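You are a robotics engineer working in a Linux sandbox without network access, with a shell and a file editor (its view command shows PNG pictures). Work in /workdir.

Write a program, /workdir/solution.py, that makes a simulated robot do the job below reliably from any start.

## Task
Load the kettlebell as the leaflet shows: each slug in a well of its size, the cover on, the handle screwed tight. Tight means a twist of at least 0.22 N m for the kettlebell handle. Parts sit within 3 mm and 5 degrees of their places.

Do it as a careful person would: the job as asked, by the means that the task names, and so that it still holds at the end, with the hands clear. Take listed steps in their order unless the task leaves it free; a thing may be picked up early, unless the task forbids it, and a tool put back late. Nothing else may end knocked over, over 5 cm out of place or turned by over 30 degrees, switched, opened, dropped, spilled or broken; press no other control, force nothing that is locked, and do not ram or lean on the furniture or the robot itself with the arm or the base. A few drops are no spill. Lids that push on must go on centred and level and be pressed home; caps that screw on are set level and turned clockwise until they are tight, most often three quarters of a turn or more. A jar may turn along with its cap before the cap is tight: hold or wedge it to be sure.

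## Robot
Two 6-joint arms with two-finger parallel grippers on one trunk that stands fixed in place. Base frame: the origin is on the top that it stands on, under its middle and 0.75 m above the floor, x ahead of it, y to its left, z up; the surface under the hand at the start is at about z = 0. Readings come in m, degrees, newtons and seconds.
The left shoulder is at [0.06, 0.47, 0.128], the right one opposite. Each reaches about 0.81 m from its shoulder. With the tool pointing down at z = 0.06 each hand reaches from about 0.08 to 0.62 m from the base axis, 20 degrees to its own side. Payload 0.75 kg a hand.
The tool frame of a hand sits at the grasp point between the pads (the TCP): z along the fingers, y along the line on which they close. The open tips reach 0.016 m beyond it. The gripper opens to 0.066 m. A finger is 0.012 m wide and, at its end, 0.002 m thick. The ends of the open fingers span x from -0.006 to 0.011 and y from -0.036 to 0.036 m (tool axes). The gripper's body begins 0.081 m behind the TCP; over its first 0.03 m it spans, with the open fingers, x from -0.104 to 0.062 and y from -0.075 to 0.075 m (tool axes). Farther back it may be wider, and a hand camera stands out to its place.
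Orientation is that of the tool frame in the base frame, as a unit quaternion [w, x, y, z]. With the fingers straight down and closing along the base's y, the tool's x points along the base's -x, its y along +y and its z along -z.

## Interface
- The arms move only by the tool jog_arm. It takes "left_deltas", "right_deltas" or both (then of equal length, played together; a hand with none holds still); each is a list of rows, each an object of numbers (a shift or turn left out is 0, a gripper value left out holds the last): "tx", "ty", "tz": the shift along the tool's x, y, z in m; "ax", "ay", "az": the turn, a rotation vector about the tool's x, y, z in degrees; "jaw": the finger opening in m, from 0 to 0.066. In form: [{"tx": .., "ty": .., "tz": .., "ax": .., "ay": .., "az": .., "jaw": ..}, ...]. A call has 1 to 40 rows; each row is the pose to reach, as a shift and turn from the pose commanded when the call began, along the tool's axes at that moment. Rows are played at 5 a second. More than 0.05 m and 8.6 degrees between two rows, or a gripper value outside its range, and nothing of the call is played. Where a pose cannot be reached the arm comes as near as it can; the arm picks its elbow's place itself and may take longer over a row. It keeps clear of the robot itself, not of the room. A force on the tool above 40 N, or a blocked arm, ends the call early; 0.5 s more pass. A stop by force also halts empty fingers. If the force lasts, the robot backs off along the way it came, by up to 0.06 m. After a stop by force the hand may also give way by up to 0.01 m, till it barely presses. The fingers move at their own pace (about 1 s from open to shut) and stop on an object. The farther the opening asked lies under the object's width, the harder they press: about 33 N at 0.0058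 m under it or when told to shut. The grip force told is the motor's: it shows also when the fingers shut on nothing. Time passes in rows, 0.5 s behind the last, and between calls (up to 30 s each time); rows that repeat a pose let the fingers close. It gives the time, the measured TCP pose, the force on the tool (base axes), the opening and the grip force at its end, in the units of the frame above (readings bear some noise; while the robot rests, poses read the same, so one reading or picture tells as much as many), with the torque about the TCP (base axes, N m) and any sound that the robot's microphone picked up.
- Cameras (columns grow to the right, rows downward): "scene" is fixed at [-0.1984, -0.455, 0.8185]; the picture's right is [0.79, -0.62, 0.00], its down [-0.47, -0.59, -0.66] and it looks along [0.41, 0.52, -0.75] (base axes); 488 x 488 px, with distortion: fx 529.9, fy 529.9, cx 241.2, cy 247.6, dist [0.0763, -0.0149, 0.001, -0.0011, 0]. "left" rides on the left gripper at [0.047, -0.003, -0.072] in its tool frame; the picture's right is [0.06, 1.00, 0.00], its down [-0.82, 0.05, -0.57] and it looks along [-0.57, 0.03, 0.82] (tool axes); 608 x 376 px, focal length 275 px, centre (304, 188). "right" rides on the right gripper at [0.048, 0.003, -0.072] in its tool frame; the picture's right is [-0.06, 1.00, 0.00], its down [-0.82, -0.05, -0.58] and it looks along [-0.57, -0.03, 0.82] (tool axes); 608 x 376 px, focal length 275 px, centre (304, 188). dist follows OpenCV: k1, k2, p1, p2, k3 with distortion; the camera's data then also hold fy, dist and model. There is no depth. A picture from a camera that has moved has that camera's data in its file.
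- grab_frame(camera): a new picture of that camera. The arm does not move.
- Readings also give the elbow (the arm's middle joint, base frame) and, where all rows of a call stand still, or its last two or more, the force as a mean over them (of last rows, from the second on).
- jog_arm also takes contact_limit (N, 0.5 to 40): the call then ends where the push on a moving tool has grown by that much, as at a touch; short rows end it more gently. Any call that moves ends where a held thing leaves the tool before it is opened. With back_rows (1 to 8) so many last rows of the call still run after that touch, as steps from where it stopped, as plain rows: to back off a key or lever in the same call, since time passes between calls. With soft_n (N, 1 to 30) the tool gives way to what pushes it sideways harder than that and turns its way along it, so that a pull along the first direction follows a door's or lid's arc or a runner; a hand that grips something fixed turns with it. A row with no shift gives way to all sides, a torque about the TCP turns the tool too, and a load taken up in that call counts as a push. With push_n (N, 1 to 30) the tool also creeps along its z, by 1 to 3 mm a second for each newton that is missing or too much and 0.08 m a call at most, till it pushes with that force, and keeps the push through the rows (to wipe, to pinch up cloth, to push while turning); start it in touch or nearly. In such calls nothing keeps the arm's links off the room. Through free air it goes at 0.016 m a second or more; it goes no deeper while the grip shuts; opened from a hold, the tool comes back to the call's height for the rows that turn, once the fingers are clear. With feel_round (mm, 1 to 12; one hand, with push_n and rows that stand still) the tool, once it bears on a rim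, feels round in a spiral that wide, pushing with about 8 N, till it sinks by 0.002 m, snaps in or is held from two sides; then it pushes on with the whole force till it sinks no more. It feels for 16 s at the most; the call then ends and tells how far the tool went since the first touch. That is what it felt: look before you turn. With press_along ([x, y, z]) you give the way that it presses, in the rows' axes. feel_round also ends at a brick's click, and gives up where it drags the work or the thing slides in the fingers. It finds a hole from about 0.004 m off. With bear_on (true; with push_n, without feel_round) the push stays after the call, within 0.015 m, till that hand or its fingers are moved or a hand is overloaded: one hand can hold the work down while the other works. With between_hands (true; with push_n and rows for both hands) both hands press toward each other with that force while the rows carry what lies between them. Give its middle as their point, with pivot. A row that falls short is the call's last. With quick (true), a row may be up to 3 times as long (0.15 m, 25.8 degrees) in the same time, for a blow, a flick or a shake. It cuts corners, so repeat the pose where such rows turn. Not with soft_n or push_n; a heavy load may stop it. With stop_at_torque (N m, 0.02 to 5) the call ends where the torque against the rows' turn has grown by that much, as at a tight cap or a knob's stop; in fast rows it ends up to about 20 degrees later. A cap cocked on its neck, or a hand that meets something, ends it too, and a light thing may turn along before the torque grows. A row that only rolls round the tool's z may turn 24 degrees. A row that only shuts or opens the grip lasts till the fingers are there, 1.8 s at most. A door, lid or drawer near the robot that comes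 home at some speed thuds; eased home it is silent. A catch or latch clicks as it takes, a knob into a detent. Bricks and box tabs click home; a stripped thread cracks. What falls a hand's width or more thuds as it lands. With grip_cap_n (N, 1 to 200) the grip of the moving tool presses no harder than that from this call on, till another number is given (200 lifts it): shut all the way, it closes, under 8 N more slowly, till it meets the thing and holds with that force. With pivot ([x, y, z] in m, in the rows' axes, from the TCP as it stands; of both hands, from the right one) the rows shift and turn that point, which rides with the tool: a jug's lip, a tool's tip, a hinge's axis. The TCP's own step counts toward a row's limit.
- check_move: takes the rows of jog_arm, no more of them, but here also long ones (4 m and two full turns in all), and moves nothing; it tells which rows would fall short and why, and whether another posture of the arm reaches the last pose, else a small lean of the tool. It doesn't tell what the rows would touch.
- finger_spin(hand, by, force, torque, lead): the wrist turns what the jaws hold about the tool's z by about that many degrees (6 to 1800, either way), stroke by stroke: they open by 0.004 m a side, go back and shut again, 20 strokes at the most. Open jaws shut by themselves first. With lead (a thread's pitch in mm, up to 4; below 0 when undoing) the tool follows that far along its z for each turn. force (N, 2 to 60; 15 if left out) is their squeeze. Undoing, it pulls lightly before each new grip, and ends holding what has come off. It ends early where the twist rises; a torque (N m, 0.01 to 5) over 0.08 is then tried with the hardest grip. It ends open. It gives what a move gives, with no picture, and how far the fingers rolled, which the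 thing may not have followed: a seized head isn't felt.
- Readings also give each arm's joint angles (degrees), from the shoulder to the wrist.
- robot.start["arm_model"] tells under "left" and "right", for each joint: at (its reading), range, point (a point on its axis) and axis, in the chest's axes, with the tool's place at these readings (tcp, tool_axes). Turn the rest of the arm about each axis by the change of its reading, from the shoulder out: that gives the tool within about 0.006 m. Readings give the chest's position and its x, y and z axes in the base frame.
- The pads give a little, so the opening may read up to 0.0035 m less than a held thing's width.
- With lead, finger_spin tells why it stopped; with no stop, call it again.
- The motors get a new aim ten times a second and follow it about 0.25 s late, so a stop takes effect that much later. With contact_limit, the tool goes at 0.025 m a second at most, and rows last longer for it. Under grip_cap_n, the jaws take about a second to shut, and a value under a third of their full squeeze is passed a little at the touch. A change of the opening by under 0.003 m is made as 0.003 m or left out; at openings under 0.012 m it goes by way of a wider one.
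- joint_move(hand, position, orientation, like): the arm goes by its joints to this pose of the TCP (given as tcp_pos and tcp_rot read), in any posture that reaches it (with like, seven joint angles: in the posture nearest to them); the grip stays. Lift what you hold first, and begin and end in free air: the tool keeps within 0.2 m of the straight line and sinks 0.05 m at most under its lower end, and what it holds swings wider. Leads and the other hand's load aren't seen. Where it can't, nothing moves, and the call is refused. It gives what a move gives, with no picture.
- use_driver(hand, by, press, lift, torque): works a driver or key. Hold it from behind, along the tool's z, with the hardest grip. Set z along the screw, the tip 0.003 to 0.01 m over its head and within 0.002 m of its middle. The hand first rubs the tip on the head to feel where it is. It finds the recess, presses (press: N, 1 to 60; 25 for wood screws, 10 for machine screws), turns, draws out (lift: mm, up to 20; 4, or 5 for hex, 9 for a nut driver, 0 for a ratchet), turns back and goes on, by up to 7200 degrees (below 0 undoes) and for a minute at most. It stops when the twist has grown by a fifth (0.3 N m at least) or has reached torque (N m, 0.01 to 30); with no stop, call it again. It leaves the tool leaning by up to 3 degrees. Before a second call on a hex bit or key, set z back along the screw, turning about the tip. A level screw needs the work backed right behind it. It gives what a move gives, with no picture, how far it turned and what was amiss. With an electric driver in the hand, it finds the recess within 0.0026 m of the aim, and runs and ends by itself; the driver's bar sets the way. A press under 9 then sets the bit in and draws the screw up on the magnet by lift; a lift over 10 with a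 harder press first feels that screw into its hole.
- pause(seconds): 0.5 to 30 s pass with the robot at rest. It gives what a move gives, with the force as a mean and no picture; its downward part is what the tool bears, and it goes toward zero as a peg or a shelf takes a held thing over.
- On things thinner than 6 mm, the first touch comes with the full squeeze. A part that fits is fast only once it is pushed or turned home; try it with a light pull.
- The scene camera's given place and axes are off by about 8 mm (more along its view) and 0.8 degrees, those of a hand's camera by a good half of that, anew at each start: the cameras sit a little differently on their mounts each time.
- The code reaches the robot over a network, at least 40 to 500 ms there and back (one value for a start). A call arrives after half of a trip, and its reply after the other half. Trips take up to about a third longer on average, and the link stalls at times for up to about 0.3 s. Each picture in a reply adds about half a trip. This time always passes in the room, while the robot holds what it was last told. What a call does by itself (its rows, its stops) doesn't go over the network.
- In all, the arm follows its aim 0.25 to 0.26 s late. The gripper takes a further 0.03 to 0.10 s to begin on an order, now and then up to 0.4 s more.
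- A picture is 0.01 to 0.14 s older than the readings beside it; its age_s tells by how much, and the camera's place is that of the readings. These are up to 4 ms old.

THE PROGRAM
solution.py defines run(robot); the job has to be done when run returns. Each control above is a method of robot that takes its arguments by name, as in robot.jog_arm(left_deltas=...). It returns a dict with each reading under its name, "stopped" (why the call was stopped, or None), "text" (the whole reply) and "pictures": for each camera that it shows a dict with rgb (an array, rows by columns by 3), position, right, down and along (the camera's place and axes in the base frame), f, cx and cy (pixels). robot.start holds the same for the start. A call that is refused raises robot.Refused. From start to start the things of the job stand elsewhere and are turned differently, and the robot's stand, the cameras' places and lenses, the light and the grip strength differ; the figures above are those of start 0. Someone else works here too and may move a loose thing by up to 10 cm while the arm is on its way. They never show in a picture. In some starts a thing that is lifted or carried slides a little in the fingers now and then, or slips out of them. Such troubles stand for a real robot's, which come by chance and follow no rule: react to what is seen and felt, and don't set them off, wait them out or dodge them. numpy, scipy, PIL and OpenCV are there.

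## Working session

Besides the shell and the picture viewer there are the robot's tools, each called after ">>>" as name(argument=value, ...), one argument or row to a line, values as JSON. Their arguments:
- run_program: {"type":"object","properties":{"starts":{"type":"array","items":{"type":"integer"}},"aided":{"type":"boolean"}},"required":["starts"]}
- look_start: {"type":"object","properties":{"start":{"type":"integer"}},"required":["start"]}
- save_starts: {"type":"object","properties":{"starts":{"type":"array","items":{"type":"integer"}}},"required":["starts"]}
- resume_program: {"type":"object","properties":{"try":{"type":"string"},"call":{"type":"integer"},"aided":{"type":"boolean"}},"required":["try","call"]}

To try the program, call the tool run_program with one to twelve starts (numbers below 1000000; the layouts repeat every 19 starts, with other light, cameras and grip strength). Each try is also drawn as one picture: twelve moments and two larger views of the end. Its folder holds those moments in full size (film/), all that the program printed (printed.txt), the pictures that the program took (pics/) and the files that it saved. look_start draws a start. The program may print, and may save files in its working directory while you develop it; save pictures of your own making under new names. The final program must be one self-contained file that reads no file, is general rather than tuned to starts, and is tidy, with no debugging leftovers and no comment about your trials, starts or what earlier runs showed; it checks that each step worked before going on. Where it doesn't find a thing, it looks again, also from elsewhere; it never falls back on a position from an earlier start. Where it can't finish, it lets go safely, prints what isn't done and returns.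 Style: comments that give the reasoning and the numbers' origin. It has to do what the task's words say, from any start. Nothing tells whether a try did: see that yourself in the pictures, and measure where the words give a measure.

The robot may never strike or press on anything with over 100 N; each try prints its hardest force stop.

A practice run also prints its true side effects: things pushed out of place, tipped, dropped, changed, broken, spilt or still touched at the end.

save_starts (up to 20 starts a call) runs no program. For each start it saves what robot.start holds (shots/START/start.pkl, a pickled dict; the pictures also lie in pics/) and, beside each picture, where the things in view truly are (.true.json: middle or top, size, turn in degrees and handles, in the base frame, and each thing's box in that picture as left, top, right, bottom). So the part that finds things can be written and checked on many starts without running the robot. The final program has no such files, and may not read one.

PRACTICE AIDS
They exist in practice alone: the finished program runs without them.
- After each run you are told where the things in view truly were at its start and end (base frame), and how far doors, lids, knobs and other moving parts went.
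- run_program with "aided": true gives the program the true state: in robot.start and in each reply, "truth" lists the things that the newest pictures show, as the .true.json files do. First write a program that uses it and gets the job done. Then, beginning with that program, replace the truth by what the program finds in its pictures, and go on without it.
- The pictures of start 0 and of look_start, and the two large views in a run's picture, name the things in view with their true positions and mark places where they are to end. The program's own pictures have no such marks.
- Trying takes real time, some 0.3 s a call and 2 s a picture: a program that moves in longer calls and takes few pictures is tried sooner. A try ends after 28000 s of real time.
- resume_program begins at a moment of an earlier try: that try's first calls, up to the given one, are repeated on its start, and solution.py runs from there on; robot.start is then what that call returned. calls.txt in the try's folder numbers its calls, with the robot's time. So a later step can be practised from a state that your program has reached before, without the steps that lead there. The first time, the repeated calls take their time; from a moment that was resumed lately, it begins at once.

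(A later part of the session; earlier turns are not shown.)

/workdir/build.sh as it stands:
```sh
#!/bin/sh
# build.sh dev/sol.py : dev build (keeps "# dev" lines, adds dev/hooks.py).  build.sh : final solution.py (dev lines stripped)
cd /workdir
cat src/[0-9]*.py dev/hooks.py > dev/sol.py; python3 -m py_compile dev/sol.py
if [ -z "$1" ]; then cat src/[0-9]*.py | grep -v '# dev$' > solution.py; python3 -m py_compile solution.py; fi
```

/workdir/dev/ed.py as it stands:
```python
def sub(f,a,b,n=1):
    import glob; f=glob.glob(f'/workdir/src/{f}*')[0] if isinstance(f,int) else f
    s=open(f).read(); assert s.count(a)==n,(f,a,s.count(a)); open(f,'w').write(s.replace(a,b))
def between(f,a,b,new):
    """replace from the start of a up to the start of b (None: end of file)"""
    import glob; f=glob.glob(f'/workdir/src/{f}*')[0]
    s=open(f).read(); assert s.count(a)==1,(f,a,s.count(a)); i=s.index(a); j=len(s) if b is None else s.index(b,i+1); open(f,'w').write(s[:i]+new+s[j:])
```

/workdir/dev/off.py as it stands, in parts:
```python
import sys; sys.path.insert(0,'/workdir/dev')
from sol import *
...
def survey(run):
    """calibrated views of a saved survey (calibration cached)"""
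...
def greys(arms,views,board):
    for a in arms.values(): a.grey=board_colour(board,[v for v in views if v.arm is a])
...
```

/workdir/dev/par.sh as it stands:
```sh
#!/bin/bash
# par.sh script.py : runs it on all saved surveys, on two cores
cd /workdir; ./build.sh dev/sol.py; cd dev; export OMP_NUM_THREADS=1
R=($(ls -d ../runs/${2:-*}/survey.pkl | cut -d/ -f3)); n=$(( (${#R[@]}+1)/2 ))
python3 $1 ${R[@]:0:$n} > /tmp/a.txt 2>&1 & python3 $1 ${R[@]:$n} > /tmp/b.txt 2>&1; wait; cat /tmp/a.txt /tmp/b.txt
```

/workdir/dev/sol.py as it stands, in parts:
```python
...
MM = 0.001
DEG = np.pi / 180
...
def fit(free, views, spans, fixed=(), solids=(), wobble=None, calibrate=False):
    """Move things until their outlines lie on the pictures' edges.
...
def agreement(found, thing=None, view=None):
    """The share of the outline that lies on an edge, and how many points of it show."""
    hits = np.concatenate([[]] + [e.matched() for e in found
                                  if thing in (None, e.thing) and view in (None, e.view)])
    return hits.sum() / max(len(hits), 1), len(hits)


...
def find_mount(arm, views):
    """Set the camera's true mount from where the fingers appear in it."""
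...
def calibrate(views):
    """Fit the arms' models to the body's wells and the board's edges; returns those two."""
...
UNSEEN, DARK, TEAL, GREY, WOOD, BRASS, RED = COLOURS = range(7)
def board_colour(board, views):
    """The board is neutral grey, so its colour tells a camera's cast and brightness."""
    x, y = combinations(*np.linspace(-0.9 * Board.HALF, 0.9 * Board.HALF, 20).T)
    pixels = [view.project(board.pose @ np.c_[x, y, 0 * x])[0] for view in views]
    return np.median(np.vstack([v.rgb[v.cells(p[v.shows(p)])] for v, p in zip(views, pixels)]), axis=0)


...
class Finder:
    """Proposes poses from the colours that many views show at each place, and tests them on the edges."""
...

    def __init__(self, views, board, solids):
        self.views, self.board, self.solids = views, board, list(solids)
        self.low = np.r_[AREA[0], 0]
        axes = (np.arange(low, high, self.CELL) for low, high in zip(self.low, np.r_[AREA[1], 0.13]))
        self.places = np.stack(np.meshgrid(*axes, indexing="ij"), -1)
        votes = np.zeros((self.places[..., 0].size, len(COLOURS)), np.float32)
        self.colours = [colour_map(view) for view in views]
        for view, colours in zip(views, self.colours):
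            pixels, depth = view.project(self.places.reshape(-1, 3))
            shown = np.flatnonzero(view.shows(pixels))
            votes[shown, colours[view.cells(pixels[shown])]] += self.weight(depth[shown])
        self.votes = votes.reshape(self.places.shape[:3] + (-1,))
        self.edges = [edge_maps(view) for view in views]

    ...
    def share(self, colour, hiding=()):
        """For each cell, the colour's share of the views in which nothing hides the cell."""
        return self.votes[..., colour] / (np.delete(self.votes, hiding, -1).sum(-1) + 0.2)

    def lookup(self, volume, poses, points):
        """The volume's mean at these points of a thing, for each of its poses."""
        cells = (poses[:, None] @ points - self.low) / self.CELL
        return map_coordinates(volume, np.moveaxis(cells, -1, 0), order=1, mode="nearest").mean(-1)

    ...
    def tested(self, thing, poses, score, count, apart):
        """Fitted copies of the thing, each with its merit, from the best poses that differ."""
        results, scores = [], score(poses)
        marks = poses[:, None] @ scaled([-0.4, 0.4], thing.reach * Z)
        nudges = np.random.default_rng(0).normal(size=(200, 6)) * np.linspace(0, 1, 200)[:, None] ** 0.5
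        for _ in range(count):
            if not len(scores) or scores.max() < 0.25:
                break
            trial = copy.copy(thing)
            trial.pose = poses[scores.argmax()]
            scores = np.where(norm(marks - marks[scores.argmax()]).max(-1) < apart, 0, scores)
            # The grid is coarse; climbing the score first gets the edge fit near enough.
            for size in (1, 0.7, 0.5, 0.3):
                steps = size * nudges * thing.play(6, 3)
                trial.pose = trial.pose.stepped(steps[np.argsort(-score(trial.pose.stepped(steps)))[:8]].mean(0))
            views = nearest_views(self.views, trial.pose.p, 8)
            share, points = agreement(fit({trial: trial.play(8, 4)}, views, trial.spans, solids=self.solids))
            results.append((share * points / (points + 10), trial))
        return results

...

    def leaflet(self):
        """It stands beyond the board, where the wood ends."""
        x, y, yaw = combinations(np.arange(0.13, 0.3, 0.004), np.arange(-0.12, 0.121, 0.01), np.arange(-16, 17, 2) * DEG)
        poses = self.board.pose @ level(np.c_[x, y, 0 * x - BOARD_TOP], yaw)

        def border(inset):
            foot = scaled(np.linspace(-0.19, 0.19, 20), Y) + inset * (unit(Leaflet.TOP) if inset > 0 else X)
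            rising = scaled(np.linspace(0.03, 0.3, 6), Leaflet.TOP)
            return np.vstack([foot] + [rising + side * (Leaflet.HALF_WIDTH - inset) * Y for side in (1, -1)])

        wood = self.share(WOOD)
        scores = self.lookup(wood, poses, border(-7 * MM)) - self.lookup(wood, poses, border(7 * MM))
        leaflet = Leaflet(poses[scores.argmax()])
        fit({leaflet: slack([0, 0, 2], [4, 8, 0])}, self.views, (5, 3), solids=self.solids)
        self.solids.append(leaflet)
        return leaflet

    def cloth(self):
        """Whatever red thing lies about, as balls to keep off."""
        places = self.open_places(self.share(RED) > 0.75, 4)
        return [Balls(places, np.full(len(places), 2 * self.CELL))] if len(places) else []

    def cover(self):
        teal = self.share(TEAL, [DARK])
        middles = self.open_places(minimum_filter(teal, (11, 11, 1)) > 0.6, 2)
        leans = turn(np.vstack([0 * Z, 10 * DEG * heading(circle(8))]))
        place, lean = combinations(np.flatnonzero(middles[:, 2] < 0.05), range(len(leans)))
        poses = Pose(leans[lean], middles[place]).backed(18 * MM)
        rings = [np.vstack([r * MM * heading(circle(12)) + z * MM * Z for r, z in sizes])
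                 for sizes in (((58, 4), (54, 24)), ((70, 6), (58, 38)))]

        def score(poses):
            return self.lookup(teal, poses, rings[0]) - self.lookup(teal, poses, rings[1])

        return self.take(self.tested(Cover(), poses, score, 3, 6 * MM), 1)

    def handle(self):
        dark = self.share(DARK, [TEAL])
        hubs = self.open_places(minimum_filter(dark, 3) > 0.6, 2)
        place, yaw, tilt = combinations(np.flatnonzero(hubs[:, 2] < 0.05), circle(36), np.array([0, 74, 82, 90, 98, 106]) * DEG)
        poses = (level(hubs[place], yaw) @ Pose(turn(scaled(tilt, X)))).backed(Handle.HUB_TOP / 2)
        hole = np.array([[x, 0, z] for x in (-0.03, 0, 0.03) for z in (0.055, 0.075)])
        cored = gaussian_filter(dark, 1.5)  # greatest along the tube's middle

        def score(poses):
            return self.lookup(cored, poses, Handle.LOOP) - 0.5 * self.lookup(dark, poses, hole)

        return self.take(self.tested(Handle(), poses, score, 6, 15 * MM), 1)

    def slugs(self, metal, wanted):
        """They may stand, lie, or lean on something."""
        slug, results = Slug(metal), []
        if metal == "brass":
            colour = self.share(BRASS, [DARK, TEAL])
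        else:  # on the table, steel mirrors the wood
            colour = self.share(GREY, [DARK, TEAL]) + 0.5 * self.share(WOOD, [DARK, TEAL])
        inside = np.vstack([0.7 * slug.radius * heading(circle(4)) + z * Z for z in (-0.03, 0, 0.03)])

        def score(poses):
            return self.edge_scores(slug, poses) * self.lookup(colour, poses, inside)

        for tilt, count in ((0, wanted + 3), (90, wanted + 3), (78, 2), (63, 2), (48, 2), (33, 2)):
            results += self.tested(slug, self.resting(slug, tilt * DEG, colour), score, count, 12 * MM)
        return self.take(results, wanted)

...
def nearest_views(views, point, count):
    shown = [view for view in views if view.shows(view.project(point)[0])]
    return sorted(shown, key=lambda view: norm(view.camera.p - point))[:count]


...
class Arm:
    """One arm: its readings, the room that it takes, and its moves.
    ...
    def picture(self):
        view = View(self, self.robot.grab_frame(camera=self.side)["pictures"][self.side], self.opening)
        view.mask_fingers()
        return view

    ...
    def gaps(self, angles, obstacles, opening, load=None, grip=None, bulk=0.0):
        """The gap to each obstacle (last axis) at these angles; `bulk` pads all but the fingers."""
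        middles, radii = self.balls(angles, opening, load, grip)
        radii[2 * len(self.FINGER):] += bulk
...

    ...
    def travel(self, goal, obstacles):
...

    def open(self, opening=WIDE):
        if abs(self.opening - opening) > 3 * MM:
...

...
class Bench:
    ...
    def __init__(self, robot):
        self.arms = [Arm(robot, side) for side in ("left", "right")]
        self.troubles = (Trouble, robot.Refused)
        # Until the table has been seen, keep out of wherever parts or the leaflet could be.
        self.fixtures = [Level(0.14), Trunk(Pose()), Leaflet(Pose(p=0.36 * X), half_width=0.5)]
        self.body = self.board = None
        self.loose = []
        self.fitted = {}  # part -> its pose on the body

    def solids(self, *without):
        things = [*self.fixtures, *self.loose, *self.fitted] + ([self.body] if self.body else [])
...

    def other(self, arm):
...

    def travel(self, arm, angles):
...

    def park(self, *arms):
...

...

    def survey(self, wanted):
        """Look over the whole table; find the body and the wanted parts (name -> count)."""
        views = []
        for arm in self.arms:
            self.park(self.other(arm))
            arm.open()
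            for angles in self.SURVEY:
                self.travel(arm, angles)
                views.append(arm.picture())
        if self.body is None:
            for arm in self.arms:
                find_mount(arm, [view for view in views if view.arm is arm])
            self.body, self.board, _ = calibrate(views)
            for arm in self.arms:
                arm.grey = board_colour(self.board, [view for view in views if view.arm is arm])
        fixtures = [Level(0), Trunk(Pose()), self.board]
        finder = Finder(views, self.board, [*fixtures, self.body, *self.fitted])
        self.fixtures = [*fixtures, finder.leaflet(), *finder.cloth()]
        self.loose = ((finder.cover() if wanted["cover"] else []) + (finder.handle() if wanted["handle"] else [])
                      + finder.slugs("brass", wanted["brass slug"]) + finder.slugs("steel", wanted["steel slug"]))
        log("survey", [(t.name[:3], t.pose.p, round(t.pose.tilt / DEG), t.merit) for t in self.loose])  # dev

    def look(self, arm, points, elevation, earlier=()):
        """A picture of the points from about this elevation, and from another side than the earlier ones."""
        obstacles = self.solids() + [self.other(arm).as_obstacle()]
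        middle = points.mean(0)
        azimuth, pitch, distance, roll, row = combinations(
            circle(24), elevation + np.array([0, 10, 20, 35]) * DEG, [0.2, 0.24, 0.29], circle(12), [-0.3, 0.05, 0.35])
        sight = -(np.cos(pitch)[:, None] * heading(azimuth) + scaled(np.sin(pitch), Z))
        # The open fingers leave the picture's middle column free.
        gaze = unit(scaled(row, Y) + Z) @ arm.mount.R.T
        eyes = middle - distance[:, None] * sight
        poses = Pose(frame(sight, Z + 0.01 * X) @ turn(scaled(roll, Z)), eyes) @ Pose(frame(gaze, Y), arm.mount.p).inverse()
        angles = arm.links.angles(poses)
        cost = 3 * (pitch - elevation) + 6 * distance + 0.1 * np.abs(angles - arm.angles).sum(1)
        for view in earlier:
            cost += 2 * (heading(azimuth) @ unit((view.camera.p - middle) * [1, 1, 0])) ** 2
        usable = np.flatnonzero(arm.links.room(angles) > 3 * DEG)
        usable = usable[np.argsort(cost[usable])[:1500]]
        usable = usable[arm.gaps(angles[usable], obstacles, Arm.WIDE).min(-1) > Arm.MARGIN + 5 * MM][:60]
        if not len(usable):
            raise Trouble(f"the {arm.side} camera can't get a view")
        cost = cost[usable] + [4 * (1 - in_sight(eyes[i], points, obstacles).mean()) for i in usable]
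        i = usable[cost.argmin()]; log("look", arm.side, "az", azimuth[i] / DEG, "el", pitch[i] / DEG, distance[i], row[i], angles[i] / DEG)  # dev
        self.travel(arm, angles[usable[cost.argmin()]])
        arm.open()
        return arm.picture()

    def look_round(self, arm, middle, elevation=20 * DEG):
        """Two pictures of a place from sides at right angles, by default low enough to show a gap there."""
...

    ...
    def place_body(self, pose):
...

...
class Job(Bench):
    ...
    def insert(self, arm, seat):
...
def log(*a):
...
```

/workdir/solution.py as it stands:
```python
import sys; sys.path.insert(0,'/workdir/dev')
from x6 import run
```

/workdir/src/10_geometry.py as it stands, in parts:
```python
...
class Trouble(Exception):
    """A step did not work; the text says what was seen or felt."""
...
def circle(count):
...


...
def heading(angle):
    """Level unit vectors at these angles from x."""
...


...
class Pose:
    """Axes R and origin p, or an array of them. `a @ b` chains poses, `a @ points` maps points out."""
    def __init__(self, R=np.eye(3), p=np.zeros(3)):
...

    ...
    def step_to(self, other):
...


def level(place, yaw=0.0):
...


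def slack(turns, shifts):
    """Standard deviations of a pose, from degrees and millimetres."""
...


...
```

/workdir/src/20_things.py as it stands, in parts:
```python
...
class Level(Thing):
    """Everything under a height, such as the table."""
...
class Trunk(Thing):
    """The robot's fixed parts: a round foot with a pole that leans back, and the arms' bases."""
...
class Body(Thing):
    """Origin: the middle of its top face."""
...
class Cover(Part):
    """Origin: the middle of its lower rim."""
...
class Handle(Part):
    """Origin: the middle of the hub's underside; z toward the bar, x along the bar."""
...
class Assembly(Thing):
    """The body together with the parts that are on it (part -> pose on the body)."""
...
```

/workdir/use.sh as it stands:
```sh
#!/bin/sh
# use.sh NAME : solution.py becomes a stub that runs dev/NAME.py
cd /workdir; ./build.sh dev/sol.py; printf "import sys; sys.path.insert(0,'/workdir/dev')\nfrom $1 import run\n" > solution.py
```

```bash
cd /workdir && python3 - <<'E'
import sys; sys.path.insert(0,'/workdir/dev')
from ed import *
between(70,'''    def survey(self, wanted):''','''    def look(self, arm''','''    def survey(self, wanted):
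        """Look over the whole table; find the body and the wanted parts (name -> count)."""
        views = self.overview()
        if self.body is None:
            for arm in self.arms:
                find_mount(arm, [view for view in views if view.arm is arm])
            self.body, self.board, _ = calibrate(views)
            for arm in self.arms:
                arm.grey = board_colour(self.board, [view for view in views if view.arm is arm])
        self.find(views, wanted)
        if len(self.loose) < sum(wanted.values()):
            self.find(views + self.closer_looks(), wanted, effort=3)

    def overview(self):
        views = []
        for arm in self.arms:
            self.park(self.other(arm))
            arm.open()
            for angles in self.SURVEY:
                # With its handle on, the kettlebell may be too tall for some of them.
                if not self.body or arm.gaps(angles, self.solids(), Arm.WIDE).min() > Arm.MARGIN:
                    self.travel(arm, angles)
                    views.append(arm.picture())
        return views

    def closer_looks(self):
        """Pictures of each patch of the table, from other sides each time."""
        views = []
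        for arm in self.arms:
            self.park(self.other(arm))
            for x, y in ((0.12, 0.3), (0.14, 0.08), (0.4, 0.08), (0.4, 0.3)):
                place = np.array([x, np.copysign(y, arm.links.shoulder[1]), 0.03])
                with contextlib.suppress(Trouble):
                    views += self.look_round(arm, place + 0.05 * heading(self.chance.uniform(0, 2 * np.pi)), 50 * DEG)
        return views

    def find(self, views, wanted, effort=1):
        fixtures = [Level(0), Trunk(Pose()), self.board]
        finder = Finder(views, self.board, fixtures, effort)
        self.place_body(finder.body(Assembly(self.body, self.fitted)))
        self.fixtures = [*fixtures, finder.leaflet(), *finder.cloth()]
        self.loose = (finder.cover(wanted["cover"]) + finder.handle(wanted["handle"])
                      + finder.slugs("brass", wanted["brass slug"]) + finder.slugs("steel", wanted["steel slug"]))
        log("SURVEY", self.body.pose.p, [(t.name[:3], t.pose.p, round(t.pose.tilt / DEG), t.merit) for t in self.loose])  # dev

''')
sub(70,'''        self.fitted = {}  # part -> its pose on the body
''','''        self.fitted = {}  # part -> its pose on the body
        self.chance = np.random.default_rng(0)
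''')
sub(55,'''    def __init__(self, views, board, solids):
        self.views, self.board, self.solids = views, board, list(solids)
''','''    def __init__(self, views, board, solids, effort=1):
        self.views, self.board, self.solids = views, board, list(solids)
        self.effort = effort  # multiplies the number of poses that are tested
''')
sub(55,'for _ in range(count):','for _ in range(count * self.effort):')
sub(55,'''    def leaflet(self):''','''    def body(self, whole):
        """The pose of the body with all that is on it: nothing else is teal so high up."""
        teal = self.share(TEAL, [DARK])
        poses = Pose(p=self.places[:, :, 0].reshape(-1, 3) + Body.HEIGHT * Z)
        inner, outer = (np.vstack([(r + grown) * heading(circle(12)) + z * Z for r, z in Body.PROFILE[[4, 6]]])
                        for grown in (-6 * MM, 6 * MM))
        place = poses.p[np.argmax(self.lookup(teal, poses, inner) - self.lookup(teal, poses, outer))]
        views = nearest_views(self.views, place, 8)

        def fitted(pose, count):
            whole.pose = pose
            found = fit({whole: slack([0, 0, 6], [5, 5, 0])}, views[:count], (7, 4, 2, 2))
            return agreement(found)[0], whole.pose

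        rough = sorted((fitted(level(place, yaw), 3) for yaw in circle(30)), key=lambda result: -result[0])
        share, whole.pose = max((fitted(pose, 8) for _, pose in rough[:8]), key=lambda result: result[0])
        if share < self.ENOUGH:
            raise Trouble("the kettlebell's body was not found")
        log("found body", share, [r[0] for r in rough[:8]])  # dev
        self.solids.append(whole)
        return whole.pose

    def leaflet(self):''')
sub(55,'def cover(self):','def cover(self, wanted):')
sub(55,'self.tested(Cover(), poses, score, 3, 6 * MM), 1)','self.tested(Cover(), poses, score, 3 * wanted, 6 * MM), wanted)')
sub(55,'def handle(self):','def handle(self, wanted):')
sub(55,'self.tested(Handle(), poses, score, 6, 15 * MM), 1)','self.tested(Handle(), poses, score, 6 * wanted, 15 * MM), wanted)')
sub(55,'''        for tilt, count in ((0, wanted + 3), (90, wanted + 3), (78, 2), (63, 2), (48, 2), (33, 2)):
''','''        for tilt, count in ((0, wanted + 3), (90, wanted + 3), (78, 2), (63, 2), (48, 2), (33, 2)) if wanted else ():
''')
E
cat > dev/collect.py <<'E'
from off import *
for r in sys.argv[1:]:
    arms,views,T,body,board=survey(r); greys(arms,views,board); t0=time.time()
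    F=Finder(views,board,[Level(0),board,Trunk(Pose())]); t1=time.time(); p=F.body(Assembly(body,{})); t2=time.time(); lf=F.leaflet(); cl=F.cloth()
    found=F.cover(1)+F.handle(1)+F.slugs('brass',2)+F.slugs('steel',3)
    pickle.dump((found,lf,cl),open(f'/workdir/runs/{r}/found.pkl','wb')); print(r,len(found),np.array([t.merit for t in found]),(body.pose.step_to(p)/U)[2:5],round(t2-t1),round(time.time()-t0))
E
time dev/par.sh collect.py
```

```text
008_start20 7 [0.9  0.75 0.77 0.58 0.77 0.75 0.7 ] [ 0.   -0.01 -0.02] 2 24
008_start23 7 [0.86 0.64 0.84 0.48 0.76 0.66 0.57] [ 0.  0. -0.] 2 23
008_start24 7 [0.79 0.73 0.8  0.65 0.75 0.7  0.54] [ 0.01  0.   -0.02] 2 23
008_start26 7 [0.89 0.7  0.8  0.68 0.75 0.74 0.72] [-0.01 -0.05  0.06] 2 25
008_start30 7 [0.86 0.59 0.66 0.58 0.82 0.81 0.73] [-0.01  0.03 -0.05] 2 23
008_start31 7 [0.9  0.65 0.74 0.71 0.86 0.81 0.64] [ 0.   -0.04  0.01] 2 23
008_start32 7 [0.9  0.77 0.81 0.67 0.85 0.82 0.71] [0. 0. 0.] 2 24
008_start33 7 [0.88 0.75 0.66 0.57 0.8  0.8  0.78] [-0.02  0.    0.01] 2 26
008_start34 7 [0.88 0.73 0.7  0.61 0.88 0.84 0.79] [-0.01  0.01  0.  ] 2 23
008_start37 7 [0.82 0.71 0.68 0.65 0.74 0.74 0.73] [ 0.01  0.02 -0.03] 2 24
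010_start16 7 [0.94 0.72 0.85 0.72 0.88 0.85 0.78] [-0.01 -0.03 -0.01] 2 25
010_start17 7 [0.9  0.77 0.79 0.72 0.89 0.81 0.75] [ 0.   -0.01 -0.01] 2 25
010_start9 7 [0.84 0.73 0.67 0.65 0.8  0.78 0.71] [ 0.01 -0.02  0.  ] 2 25
real	2m44.396s
user	5m6.385s
sys	0m4.756s
```

```bash
cd /workdir && ./use.sh sol && cat solution.py
```

```text
import sys; sys.path.insert(0,'/workdir/dev')
from sol import run
```

>>> run_program(
  starts=[38,41,44,45],
  aided=true,
)

```text
start 38: the program ran to its end; ended at 541 s after 284 calls; force stops 0; side effects: none; picture: runs/013_start38/film.png
truly, at the start (base frame, m): kettlebell body middle [0.2, 0.021, 0.075], turned -95.0 degrees; thick steel slug middle [0.255, 0.274, 0.046], turned 68.0 degrees; thin brass slug middle [0.206, 0.196, 0.046], turned 122.0 degrees; thick steel slug middle [0.217, 0.127, 0.046], turned -6.0 degrees; thick steel slug middle [0.37, 0.181, 0.046], turned 105.0 degrees; thin brass slug middle [0.341, -0.046, 0.046], turned -112.0 degrees; kettlebell cover middle [0.104, -0.212, 0.031], turned 42.0 degrees; kettlebell handle middle [0.29, -0.195, 0.029], turned 91.0 degrees; kettlebell board middle [0.239, 0.017, 0.011], turned -95.0 degrees; kettlebell leaflet middle [0.508, -0.044, 0.133], turned -95.0 degrees; red gym shorts middle [0.435, 0.45, 0.032], its own corners (two of the hem, then the upper outer ends) [[0.392, 0.461, 0.001], [0.394, 0.337, 0.002], [0.5, 0.328, 0.006], [0.533, 0.455, 0.002]], the middle of its top edge [0.458, 0.374, 0.001], 18% lying open
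truly, at the end (base frame, m): kettlebell body middle [0.201, 0.02, 0.075], turned -100.0 degrees; kettlebell cover middle [0.201, 0.02, 0.103], turned 29.0 degrees; kettlebell handle middle [0.201, 0.02, 0.188], turned 85.0 degrees; red gym shorts middle [0.435, 0.45, 0.032], its own corners (two of the hem, then the upper outer ends) [[0.392, 0.461, 0.001], [0.394, 0.337, 0.002], [0.5, 0.328, 0.006], [0.533, 0.455, 0.002]], the middle of its top edge [0.458, 0.374, 0.001], 18% lying open
The kettlebell is loaded and its handle is tight.

start 41: the program ran to its end; ended at 731 s after 365 calls; force stops 0; side effects: none; picture: runs/013_start41/film.png
truly, at the start (base frame, m): kettlebell body middle [0.322, -0.01, 0.075], turned -94.0 degrees; thick steel slug middle [0.362, 0.221, 0.046], turned 131.0 degrees; thin brass slug middle [0.227, 0.118, 0.046], turned 94.0 degrees; thick steel slug middle [0.347, 0.152, 0.046], turned -16.0 degrees; thick steel slug middle [0.439, 0.175, 0.046], turned 61.0 degrees; thin brass slug middle [0.429, 0.097, 0.046], turned 109.0 degrees; kettlebell cover middle [0.149, -0.162, 0.034], turned -2.0 degrees; kettlebell handle middle [0.35, -0.266, 0.03], turned 103.0 degrees; kettlebell board middle [0.297, -0.029, 0.011], turned -94.0 degrees; kettlebell leaflet middle [0.569, -0.041, 0.133], turned -94.0 degrees; red gym shorts middle [0.483, 0.424, 0.032], its own corners (two of the hem, then the upper outer ends) [[0.44, 0.434, 0.001], [0.444, 0.31, 0.002], [0.55, 0.303, 0.006], [0.581, 0.43, 0.002]], the middle of its top edge [0.507, 0.347, 0.001], 18% lying open
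truly, at the end (base frame, m): kettlebell body middle [0.317, -0.006, 0.075], turned -104.0 degrees; kettlebell cover middle [0.317, -0.005, 0.103], turned -42.0 degrees; kettlebell handle middle [0.317, -0.006, 0.188], turned -157.0 degrees; red gym shorts middle [0.483, 0.424, 0.032], its own corners (two of the hem, then the upper outer ends) [[0.44, 0.434, 0.001], [0.444, 0.31, 0.002], [0.55, 0.303, 0.006], [0.581, 0.43, 0.002]], the middle of its top edge [0.507, 0.347, 0.001], 18% lying open
Trouble: the cover is not where it was.
The kettlebell is loaded and its handle is tight.

start 44: the program ran to its end; ended at 711 s after 343 calls; force stops 0; side effects: none; picture: runs/013_start44/film.png
truly, at the start (base frame, m): kettlebell body middle [0.185, -0.034, 0.075], turned -91.0 degrees; thick steel slug middle [0.231, 0.209, 0.046], turned -132.0 degrees; thin brass slug middle [0.157, 0.246, 0.034], turned 133.0 degrees; thick steel slug middle [0.216, 0.146, 0.046], turned -23.0 degrees; thick steel slug middle [0.298, 0.033, 0.046], turned 178.0 degrees; thin brass slug middle [0.323, 0.099, 0.046], turned -156.0 degrees; kettlebell cover middle [0.12, -0.241, 0.035], turned -58.0 degrees; kettlebell handle middle [0.325, -0.246, 0.029], turned -110.0 degrees; kettlebell leaflet middle [0.484, -0.041, 0.133], turned -91.0 degrees; kettlebell board middle [0.225, -0.035, 0.011], turned -91.0 degrees; red gym shorts middle [0.394, 0.425, 0.032], its own corners (two of the hem, then the upper outer ends) [[0.351, 0.434, 0.001], [0.359, 0.31, 0.002], [0.465, 0.307, 0.006], [0.491, 0.435, 0.002]], the middle of its top edge [0.421, 0.35, 0.001], 18% lying open
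truly, at the end (base frame, m): kettlebell body middle [0.184, -0.034, 0.075], turned -92.0 degrees; kettlebell cover middle [0.185, -0.034, 0.103], turned -59.0 degrees; kettlebell handle middle [0.184, -0.034, 0.188], turned 163.0 degrees
Trouble: the steel slug slipped out of the fingers.
The kettlebell is loaded and its handle is tight.

start 45: the program ran to its end; ended at 733 s after 327 calls; force stops 0; side effects: none; picture: runs/013_start45/film.png
truly, at the start (base frame, m): kettlebell body middle [0.324, -0.036, 0.075], turned 78.0 degrees; thick steel slug middle [0.308, 0.259, 0.014], turned -174.0 degrees; thin brass slug middle [0.105, 0.191, 0.011], turned 94.0 degrees; thick steel slug middle [0.411, 0.139, 0.046], turned -178.0 degrees; thick steel slug middle [0.401, 0.084, 0.046], turned -116.0 degrees; thin brass slug middle [0.238, 0.122, 0.046], turned -107.0 degrees; kettlebell cover middle [0.14, -0.23, 0.034], turned -19.0 degrees; kettlebell handle middle [0.334, -0.248, 0.029], turned 19.0 degrees; kettlebell board middle [0.28, -0.045, 0.011], turned -91.0 degrees; kettlebell leaflet middle [0.534, -0.04, 0.133], turned -90.0 degrees; red gym shorts middle [0.429, 0.422, 0.032], its own corners (two of the hem, then the upper outer ends) [[0.385, 0.43, 0.001], [0.398, 0.307, 0.002], [0.504, 0.307, 0.006], [0.526, 0.436, 0.002]], the middle of its top edge [0.458, 0.348, 0.001], 18% lying open
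truly, at the end (base frame, m): kettlebell body middle [0.322, -0.034, 0.075], turned 73.0 degrees; kettlebell cover middle [0.321, -0.034, 0.103], turned -53.0 degrees; kettlebell handle middle [0.322, -0.034, 0.188], turned -157.0 degrees; red gym shorts middle [0.429, 0.422, 0.032], its own corners (two of the hem, then the upper outer ends) [[0.385, 0.43, 0.001], [0.398, 0.307, 0.002], [0.504, 0.307, 0.006], [0.526, 0.436, 0.002]], the middle of its top edge [0.458, 0.348, 0.001], 18% lying open
The kettlebell is loaded and its handle is tight.
```

```bash
cd /workdir; cp -r src /tmp/src_013; for r in 38 41 44 45; do echo == $r; grep -E "PICK handle|TROUBLE|>>|^[0-9]+ (in|put) " runs/013_start$r/log.txt | cut -c1-170; grep stroke runs/013_start$r/log.txt | tail -2; done
```

```text
== 38
49 in [0.044 0.46 -12.9] [0.40 -1.80 -1.40]
71 in [0.32 -0.14 -9.71] [0.50 -1.80 -1.20]
91 in [-0.96 0.067 -13.9] [0.70 -2.30 0.000]
112 in [-0.16 -0.11 -8.12] [2.30 3.50 0.40]
138 in [0.20 0.032 -8.88] [-0.60 -0.60 0.000]
165 in [-0.58 0.43 -10.7] [1.10 1.30 0.80]
171 PICK handle [225.3 -200.2 34.7] tilt 95.5 cost 2.23 right lean 15.5 80.0 open 53.1 to [242.4 -187.6 12.0] 0.000
189 put [-0.25 0.19 -1.34] 0.055 [-1.60 -1.80 8.50]
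193 PICK handle [243.7 -184.2 12.5] tilt 0.62 cost 0.90 right lean 18.6 18.0 open 53.1 to [196.8 18.6 135.8] 0.000
215 in [-3.34 -0.43 -6.17] [4.40 13.5 2.60]
279    >> stopped in row 18 (left hand): the torque grew by the amount asked; the commanded pose is now the measured one
280    >> stopped in row 8 (left hand): the torque grew by the amount asked; the commanded pose is now the measured one
271 stroke -81.1 147.5 None -0.029 [-1.90 2.70 -3.00] [0.75 0.035 2.05]
280 stroke -82.1 79.9 stopped in row 8 (left hand): the torque grew by the amount asked; the commanded pose is now the measured one -0.032 [0.10 -5.60 3.60] [0.71 -0.74 0.43]
== 41
84 in [0.014 0.90 -13.4] [0.40 -1.30 -1.20]
104 in [-0.40 -0.088 -14.8] [4.70 -9.40 -1.70]
127 in [-0.64 0.64 -13.0] [3.80 -7.70 -0.90]
150 in [0.099 -0.22 -11.7] [6.50 -9.80 -1.10]
172 in [-1.60 0.63 -3.76] [-0.20 -0.30 8.80]
182 in [-0.17 -0.32 -4.98] [1.90 3.40 1.00]
190 TROUBLE the cover is not where it was advance>fit_part>pick
245 in [-0.025 0.45 -11.2] [1.20 1.40 1.40]
251 PICK handle [287.7 -284.4 34.0] tilt 93.4 cost 2.18 right lean 9.74 85.0 open 53.1 to [257.0 -229.6 12.0] 0.000
270 put [0.87 0.004 -1.16] 0.45 [-0.10 -0.50 9.90]
274 PICK handle [258.0 -229.0 12.0] tilt 1.03 cost 1.04 right lean 21.2 21.5 open 53.1 to [320.7 -12.8 135.8] 0.000
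296 in [1.29 1.03 -6.30] [5.10 3.50 8.20]
360    >> stopped in row 19 (right hand): the torque grew by the amount asked; the commanded pose is now the measured one
361    >> stopped in row 10 (right hand): the torque grew by the amount asked; the commanded pose is now the measured one
353 stroke -82.7 147.9 None -0.041 [-3.90 -6.60 -3.20] [0.31 1.60 -2.35]
361 stroke -80.1 95.3 stopped in row 10 (right hand): the torque grew by the amount asked; the commanded pose is now the measured one -0.081 [2.30 3.80 4.60] [-4.49 -0.15 2.26]
== 44
51 in [0.64 0.63 -8.63] [0.000 -7.10 -1.00]
76 in [0.067 0.36 -8.23] [0.30 -5.10 -1.50]
90    >> stopped in row 9 (left hand): the held thing left the tool; the commanded pose is now the measured one
90 TROUBLE the steel slug slipped out of the fingers advance>fit_part>pick>line>follow
144 in [3.20 0.88 -0.036] [-0.40 -3.50 16.1]
149 in [0.11 -0.073 -11.2] [3.50 -9.90 -2.00]
171 in [0.91 -0.13 -6.40] [0.10 -2.70 -0.30]
192 in [1.25 0.49 -1.33] [2.70 -7.20 5.40]
197 in [0.34 -0.16 -11.2] [0.70 -4.90 0.50]
224 in [0.95 -0.30 -13.3] [-1.10 -2.10 -0.10]
230 PICK handle [386.7 -267.1 20.1] tilt 81.9 cost 2.06 right lean 17.0 65.0 open 53.1 to [248.8 -235.1 12.0] 0.000
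248 put [1.07 1.62 1.04] 1.04 [-0.50 -2.90 14.3]
252 PICK handle [250.1 -234.3 13.6] tilt 0.42 cost 0.49 right lean 5.65 6.00 open 53.1 to [187.9 -33.3 135.8] 0.000
272 in [-2.13 -2.37 -4.40] [0.30 9.90 6.80]
338    >> stopped in row 24 (right hand): the torque grew by the amount asked; the commanded pose is now the measured one
339    >> stopped in row 7 (right hand): the torque grew by the amount asked; the commanded pose is now the measured one
330 stroke -86.4 147.0 None -0.060 [2.50 7.80 2.90] [-1.41 -0.80 0.97]
339 stroke -87.0 143.2 stopped in row 7 (right hand): the torque grew by the amount asked; the commanded pose is now the measured one -0.060 [0.30 2.30 1.30] [-1.87 -1.27 0.67]
== 45
49 in [0.71 0.15 -11.0] [1.40 -6.80 -0.90]
73 in [0.30 0.58 -17.3] [7.70 -10.7 -1.50]
93 put [0.43 -1.12 -0.21] 1.10 [-1.20 -0.20 6.70]
116 in [-0.76 -0.94 -8.72] [2.80 -4.30 -1.20]
137 in [-0.79 0.64 -5.77] [1.00 -3.10 -0.20]
159 put [0.74 -1.83 0.027] 0.57 [-3.40 1.40 12.1]
183 in [1.22 -1.24 -8.18] [-0.10 0.20 0.50]
205 in [0.086 0.72 -10.4] [6.60 8.30 0.80]
212 PICK handle [313.3 -191.3 34.6] tilt 95.5 cost 2.00 right lean 20.5 75.0 open 53.1 to [225.9 -244.4 12.0] 0.000
232 put [-1.14 0.048 -0.71] 0.85 [-0.20 -3.40 13.0]
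236 PICK handle [225.3 -244.5 12.0] tilt 0.36 cost 0.89 right lean 16.6 16.9 open 53.1 to [322.6 -36.4 135.8] 0.000
260 in [2.08 2.42 -6.31] [1.10 4.10 10.1]
322    >> stopped in row 20 (right hand): the torque grew by the amount asked; the commanded pose is now the measured one
323    >> stopped in row 9 (right hand): the torque grew by the amount asked; the commanded pose is now the measured one
315 stroke -82.7 147.9 None -0.010 [-1.30 -3.50 -4.20] [-2.01 -0.73 1.15]
323 stroke -83.6 93.5 stopped in row 9 (right hand): the torque grew by the amount asked; the commanded pose is now the measured one -0.10 [2.60 2.60 2.50] [-0.38 -1.63 3.21]
```

```bash
cd /workdir && for r in 38 41 44 45; do echo == $r; grep -E " (on body|home) " runs/013_start$r/log.txt | cut -c1-150 | sed 's/ slug//; s/on body//'; done
```

```text
== 38
51 home [-0.18 0.057 5.06] [0.50 -0.90 -0.90]
55  steel [0.88 32] [0.87 166] [-28.0 25.1 -18.3] 3.44 moved [0.36 -0.19 -2.85] 3.44
73 home [-1.11 -0.57 4.30] [-0.10 -1.80 -1.50]
77  steel [0.78 32] [0.87 86] [-32.5 -19.4 -16.6] 3.56 moved [0.21 -0.13 -1.12] 3.56
93 home [-0.092 0.13 6.64] [0.70 -2.10 0.30]
97  steel [0.81 32] [0.91 77] [38.0 -3.84 -17.3] 3.33 moved [0.19 -0.39 -1.82] 3.33
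114 home [-1.17 -0.034 7.99] [2.30 4.60 1.10]
118  brass [0.71 34] [0.84 196] [8.14 -37.1 -12.9] 1.84 moved [-0.047 0.011 2.63] 1.84
140 home [1.17 -0.074 6.84] [0.90 -0.50 0.40]
144  brass [0.69 32] [0.74 187] [15.8 34.5 -15.2] 1.31 moved [-0.031 -0.052 0.34] 1.31
158  cover [0.76 115] [0.58 352] [1.27 1.34 63.1] 0.77 moved [0.12 0.97 0.41] 1.48
167 home [-0.25 0.53 -0.36] [2.80 7.90 6.00]
171  cover [0.58 71] [0.73 11] [-0.13 -0.79 -2.68] 1.45 moved [-0.13 -0.79 2.32] 1.45
212  handle [0.63 155] [0.61 170] [0.88 -0.36 64.6] 1.46 moved [0.92 -1.28 -1.06] 1.21
216 home [-1.86 2.83 6.39] [1.40 -3.30 -12.0]
220  handle [0.68 81] [0.82 45] [-0.071 0.15 46.4] 1.33 moved [-0.071 0.15 0.14] 1.36
283  handle [0.77 26] [0.93 28] [0.45 0.11 42.8] 1.48 moved [0.45 0.11 2.49] 5.20
== 41
86 home [-0.063 0.79 7.79] [2.60 -5.10 0.20]
90  steel [0.69 32] [0.83 167] [-28.4 25.0 -17.1] 2.85 moved [0.23 -0.033 -1.58] 2.85
106 home [0.030 -0.87 8.14] [3.00 -7.20 -1.20]
110  steel [0.81 32] [0.97 67] [38.3 -2.22 -17.6] 3.42 moved [0.30 -0.27 -2.11] 3.42
130 home [-0.63 -0.41 4.89] [-1.80 5.30 -0.50]
134  steel [0.91 32] [0.76 85] [-32.7 -19.3 -14.9] 1.10 moved [-0.096 0.24 0.61] 1.10
153 home [-0.20 -0.63 1.75] [-2.30 3.30 0.000]
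157  brass [0.78 32] [0.86 181] [14.9 34.9 -14.4] 0.88 moved [-0.079 0.024 1.15] 0.88
184 home [-2.41 -0.32 7.89] [2.80 2.90 0.80]
188  brass [0.78 32] [0.76 192] [8.38 -37.1 -15.5] 1.06 moved [0.080 0.001 0.033] 1.06
237  cover [0.68 127] [0.60 296] [2.58 1.67 67.3] 0.22 moved [1.30 1.55 -1.01] 0.28
247 home [0.20 0.28 0.71] [-0.90 -0.60 3.00]
251  cover [0.77 57] [0.75 8] [-0.017 0.41 -4.79] 0.72 moved [-0.017 0.41 0.21] 0.72
290  handle [0.61 147] [0.73 179] [-1.00 1.02 73.9] 1.23 moved [-1.32 0.16 0.43] 1.32
297 home [1.55 1.08 5.42] [-3.40 -11.6 -3.50]
301  handle [0.73 83] [0.67 60] [-0.43 0.040 46.2] 1.12 moved [-0.43 0.040 -0.071] 1.14
364  handle [0.38 47] [0.96 24] [-0.17 -0.16 38.4] 0.51 moved [-0.17 -0.16 -1.88] 1.56
== 44
54 home [-0.029 1.13 4.64] [2.30 -2.50 -0.20]
58  steel [0.66 32] [0.89 160] [-30.0 23.0 -14.8] 0.85 moved [0.26 -0.007 0.68] 0.85
78 home [0.61 0.16 7.08] [0.20 -1.50 0.50]
82  steel [0.61 28] [0.88 81] [38.0 -0.89 -15.2] 1.27 moved [0.057 -0.11 0.29] 1.27
152 home [0.44 -0.65 5.21] [-0.60 -3.10 -0.10]
156  steel [0.91 34] [0.77 100] [-31.2 -21.6 -13.5] 1.26 moved [0.16 -0.11 2.02] 1.26
173 home [1.66 -0.82 7.21] [-0.10 -3.10 2.50]
177  brass [0.68 34] [0.78 185] [12.8 35.8 -12.9] 2.69 moved [0.007 0.018 2.60] 2.69
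199 home [0.57 0.40 6.10] [-0.10 -2.00 1.10]
203  brass [0.74 34] [0.79 97] [11.2 -36.4 -12.7] 3.67 moved [-0.083 -0.063 2.84] 3.67
218  cover [0.68 118] [0.60 357] [0.62 2.39 64.1] 1.07 moved [-0.53 1.33 -0.92] 1.65
226 home [0.080 0.39 1.59] [0.90 1.60 8.20]
230  cover [0.58 65] [0.89 9] [0.058 -0.38 -3.68] 1.02 moved [0.058 -0.38 1.32] 1.02
268  handle [0.52 136] [0.60 150] [-1.95 5.68 62.0] 1.17 moved [-1.11 4.14 -1.79] 0.98
273 home [-3.55 0.85 8.93] [3.40 11.3 3.40]
277  handle [0.67 73] [0.70 60] [0.023 0.34 46.7] 0.89 moved [0.023 0.34 0.38] 1.01
342  handle [0.52 29] [0.88 34] [0.067 0.27 40.5] 0.97 moved [0.067 0.27 0.23] 2.87
== 45
52 home [0.40 -0.34 1.61] [-0.80 5.60 -3.30]
56  steel [0.72 32] [0.90 175] [-37.2 7.51 -15.8] 2.71 moved [0.032 -0.26 -0.32] 2.71
75 home [0.69 1.20 6.65] [5.50 -7.00 2.30]
79  steel [0.81 32] [0.85 153] [34.6 15.4 -14.3] 0.94 moved [-0.076 -0.037 1.16] 0.94
118 home [0.38 -0.056 4.08] [2.40 -5.70 -1.90]
122  steel [0.62 32] [0.76 82] [26.2 -27.8 -16.9] 3.01 moved [0.45 0.14 -1.37] 3.01
140 home [-2.17 -0.036 7.48] [-1.10 -4.50 1.70]
144  brass [0.75 32] [0.69 182] [-3.82 37.7 -14.4] 2.09 moved [-0.13 -0.092 1.07] 2.09
185 home [0.86 -1.48 8.05] [3.10 1.80 1.80]
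189  brass [0.72 32] [0.73 172] [-18.6 -33.0 -15.4] 0.42 moved [0.26 -0.049 0.12] 0.42
202  cover [0.64 124] [0.63 306] [2.36 0.21 70.2] 1.64 moved [0.57 -0.32 -0.20] 1.78
208 home [-0.14 0.70 1.29] [-0.70 2.90 3.10]
212  cover [0.75 56] [0.75 8] [-0.11 0.26 -4.66] 1.36 moved [-0.11 0.26 0.34] 1.36
252  handle [0.63 146] [0.66 184] [3.59 3.34 63.6] 1.23 moved [0.86 2.25 1.64] 1.81
261 home [3.90 -0.11 6.16] [5.70 6.10 -3.00]
265  handle [0.67 73] [0.70 64] [-0.41 -0.074 46.8] 0.57 moved [-0.41 -0.074 0.52] 0.64
326  handle [0.45 42] [0.97 30] [0.20 -0.51 41.9] 0.29 moved [0.20 -0.51 1.59] 0.33
```

```bash
cd /workdir && awk '$1>=82 && $1<=150' runs/013_start44/log.txt | cut -c1-200; echo; awk '$1>=183 && $1<=193' runs/013_start44/log.txt | cut -c1-200; echo;  awk '$1>=165 && $1<=192' runs/013_start41/log.txt | cut -c1-200; grep -h SURVEY runs/013_start41/log.txt | cut -c1-420
```

```text
82 on body steel slug [0.61 28] [0.88 81] [38.0 -0.89 -15.2] 1.27 moved [0.057 -0.11 0.29] 1.27
82 sits True [0.057 -0.11 0.29] 1.27
82    truth [[body [185.0 -34.0 75.0] -91.0 0] [steel [231.0 209.0 46.0] -132.0 0] [steel [222.0 -35.0 70.0] -24.0 0] [steel [155.0 -11.0 70.0] 164.0 0]]
82 PICK steel slug [233.2 210.2 45.4] tilt 0.33 cost 0.35 left lean 10.1 10.00 open 57.8 to [156.2 -54.5 80.0] 0.000
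84 refit steel slug 0.89 64 [233.5 210.0 45.4] 0.34 moved [0.37 -0.24 -0.037] 0.33
85    creep [0.14 -10.5 -67.8] 1.58 [0.60 0.10 2.30] 0.000
86    creep [-0.82 -3.19 -16.8] 0.34 [0.70 -0.10 2.50] 0.006
87    creep [-0.24 -1.12 -3.56] 0.30 [0.70 -0.20 3.00] -0.58
88    creep [0.34 -0.23 0.29] 0.20 [0.70 -0.20 2.20] -1.75
89 shut 26.7 33.4 [-0.17 -0.071 0.083 0.16 -0.53 0.68]
90    >> stopped in row 9 (left hand): the held thing left the tool; the commanded pose is now the measured one
90 TROUBLE the steel slug slipped out of the fingers advance>fit_part>pick>line>follow
124 found body 0.85 [0.87 0.87 0.67 0.66 0.57 0.51 0.47 0.47]
124 SURVEY [0.19 -0.034 0.086] [[cov [0.12 -0.24 0.013] 0 0.88] [han [0.39 -0.27 0.020] 82 0.78] [bra [0.33 0.100 0.046] 0 0.81] [bra [0.16 0.25 0.035] 0 0.66] [ste [0.23 0.21 0.046] 0 0.83]]
124 PICK steel slug [231.4 212.7 45.8] tilt 0.093 cost 0.36 left lean 9.94 10.00 open 57.8 to [156.9 -55.6 80.0] 0.000
127 refit steel slug 0.92 64 [231.6 212.7 45.3] 0.38 moved [0.15 -0.039 -0.45] 0.42
128    creep [-0.26 -14.1 -61.7] 1.35 [3.70 -4.60 0.60] 0.000
129    creep [2.49 -2.51 -17.4] 0.40 [0.60 0.30 3.90] 1.79
130    creep [0.33 0.019 -3.50] 0.58 [0.70 -0.60 2.30] 0.83
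131    creep [1.36 -0.18 0.49] 0.42 [-0.40 0.90 2.00] -0.49
132 shut 26.7 32.9 [0.089 -0.060 -0.33 -0.62 0.059 0.54]
133 lifted 26.7 [0.20 -0.50 -7.40]
136 body [0.88 67] -0.094 [0.24 0.48] [[0.22 0.13 0.076 -0.097 -0.77 -0.76]]
136 refit steel slug 0.79 47 [154.9 -56.5 134.2] 2.16 moved [-1.26 -0.72 -3.03] 1.99
136    truth [[body [185.0 -34.0 75.0] -91.0 0] [steel [152.0 -56.0 134.0] -166.0 0] [steel [222.0 -35.0 70.0] -24.0 0] [steel [155.0 -11.0 70.0] 164.0 0]]
136    creep [2.68 2.64 -11.7] 2.16 [2.80 -12.4 -0.30] 0.000
137    creep [-0.82 0.66 -9.77] 0.32 [1.50 -11.7 -0.60] -0.23
138    creep [-0.52 -0.87 -3.09] 0.54 [2.10 -11.3 -1.00] 0.42
139    creep [-1.41 -1.19 -2.68] 0.25 [-0.70 4.30 -5.90] 2.33
140    creep [-0.022 -0.57 -3.67] 0.33 [0.30 3.40 -3.20] 5.33
141    creep [0.37 -0.18 -3.76] 0.42 [-1.50 8.30 -6.00] 8.17
142    creep [1.07 -0.073 -4.87] 0.44 [-2.50 9.80 -6.70] 12.1
144 in [3.20 0.88 -0.036] [-0.40 -3.50 16.1]
146 body [0.79 81] -0.037 [-0.20 -0.096] [[0.11 0.27 0.21 -0.33 -1.13 -0.87]]
146 refit steel slug 0.89 47 [158.4 -52.2 128.5] 2.77 moved [0.22 0.72 0.47] 1.61
146    truth [[body [185.0 -34.0 75.0] -91.0 0] [steel [155.0 -52.0 128.0] -166.0 0] [steel [222.0 -35.0 70.0] -24.0 0] [steel [155.0 -11.0 70.0] 164.0 0]]
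146    creep [-0.84 -1.38 -5.99] 2.77 [-2.30 10.7 -5.50] 0.000
147    creep [-0.88 1.51 5.79] 1.39 [1.50 -9.70 -0.30] -11.8
148    creep [-0.49 0.39 10.3] 0.38 [2.20 -11.4 -1.10] -16.3
149 in [0.11 -0.073 -11.2] [3.50 -9.90 -2.00]

183    creep [0.21 -0.30 -0.31] 0.41 [0.50 -1.40 3.90] -1.81
184 shut 21.7 33.2 [0.084 0.23 -0.30 0.61 0.009 0.89]
185 lifted 21.7 [0.20 -0.60 -7.80]
188 body [0.72 74] 1.38 [-1.34 0.13] [[-0.099 -0.069 0.027 0.80 -1.23 0.061]]
188 refit brass slug 0.66 47 [197.1 -67.6 129.7] 5.89 moved [-1.31 1.93 -1.04] 5.05
188    truth [[body [185.0 -34.0 75.0] -91.0 0] [brass [194.0 -70.0 130.0] 117.0 1] [brass [197.0 2.00 70.0] -174.0 0]]
188    creep [1.05 2.05 -7.05] 5.89 [3.40 -13.9 0.70] 0.000
189    creep [-0.20 0.49 -6.01] 0.17 [2.10 -12.5 -0.20] -1.04
190    creep [-0.32 0.61 -2.10] 0.11 [2.40 -11.3 -0.10] -0.44
191    creep [-0.23 0.22 0.094] 0.26 [3.20 -11.4 -1.00] -1.06
192 in [1.25 0.49 -1.33] [2.70 -7.20 5.40]

165 shut 22.1 32.8 [0.25 -0.14 -0.15 -0.91 0.12 0.27]
166 lifted 22.1 [-0.60 -2.30 -4.90]
169 body [0.63 116] 0.24 [-0.21 -2.95] [[-0.25 -0.31 0.069 -0.40 -1.92 0.45]]
169 refit brass slug 0.78 49 [331.8 -45.9 136.1] 1.09 moved [1.20 2.26 -1.27] 1.57
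169    truth [[body [322.0 -10.0 75.0] -94.0 0] [brass [332.0 -44.0 137.0] 94.0 0] [brass [336.0 25.0 70.0] 71.0 0]]
169    creep [-1.75 -6.12 -13.6] 1.09 [1.50 0.000 0.000] 0.000
170    creep [1.25 -1.74 0.68] 1.29 [4.80 7.30 -1.30] -10.7
171    creep [-0.54 -0.40 -0.021] 0.35 [5.60 6.80 -1.30] -9.98
172 in [-1.60 0.63 -3.76] [-0.20 -0.30 8.80]
174 body [0.75 99] -0.33 [-0.35 -0.65] [[-0.14 -0.29 0.029 -0.24 -0.86 0.24]]
174 refit brass slug 0.86 49 [329.3 -51.8 132.3] 1.61 moved [-0.92 -0.41 -0.039] 1.38
174    truth [[body [322.0 -10.0 75.0] -94.0 0] [brass [330.0 -49.0 134.0] 94.0 1] [brass [336.0 25.0 70.0] 71.0 0]]
174    creep [0.12 -1.24 -9.89] 1.61 [-1.60 -1.80 -5.70] 0.000
175    creep [-0.99 -0.35 -7.13] 0.57 [4.60 6.60 -1.60] -2.76
176    creep [-0.31 0.36 -2.31] 0.43 [4.40 6.80 -1.50] -2.23
177    creep [-0.39 0.81 0.38] 0.39 [4.80 5.40 -1.00] -3.19
178    creep [-0.020 0.83 0.88] 0.33 [-0.70 -0.70 -5.30] -3.70
179    creep [0.45 -0.018 -2.30] 0.28 [-1.60 -1.40 -4.20] -0.51
180    creep [-0.45 -1.03 -2.97] 0.27 [1.70 3.20 -0.60] 1.89
182 in [-0.17 -0.32 -4.98] [1.90 3.40 1.00]
184 home [-2.41 -0.32 7.89] [2.80 2.90 0.80]
188 on body brass slug [0.78 32] [0.76 192] [8.38 -37.1 -15.5] 1.06 moved [0.080 0.001 0.033] 1.06
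188 sits True [0.080 0.001 0.033] 1.06
188    truth [[body [322.0 -10.0 75.0] -94.0 0] [brass [331.0 -46.0 70.0] 95.0 0] [brass [336.0 25.0 70.0] 71.0 0]]
188 PICK cover [148.9 -163.9 11.0] tilt 9.09 cost 0.71 right lean 11.7 8.00 open 66.0 to [321.4 -15.0 90.5] 0.000
190 refit cover 0.088 68 [148.6 -163.6 11.1] 9.31 moved [-0.32 0.28 0.096] 0.26
190 TROUBLE the cover is not where it was advance>fit_part>pick
34 SURVEY [0.32 -0.013 0.085] [[cov [0.15 -0.16 0.011] 10 0.85] [han [0.29 -0.28 0.034] 93 0.70] [bra [0.23 0.12 0.046] 1 0.77] [bra [0.43 0.094 0.046] 1 0.77] [ste [0.35 0.15 0.046] 1 0.84] [ste [0.36 0.22 0.046] 0 0.76]]
68 SURVEY [0.32 -0.013 0.085] [[cov [0.15 -0.16 0.011] 9 0.58] [han [0.29 -0.29 0.035] 93 0.57] [bra [0.23 0.12 0.046] 1 0.75] [bra [0.43 0.094 0.046] 0 0.69] [ste [0.36 0.22 0.046] 0 0.76] [ste [0.35 0.15 0.046] 1 0.69] [ste [0.44 0.17 0.047] 0 0.60]]
224 SURVEY [0.32 -0.013 0.086] [[cov [0.073 -0.13 -0.000] 0 0.89] [han [0.29 -0.28 0.034] 93 0.68]]
```

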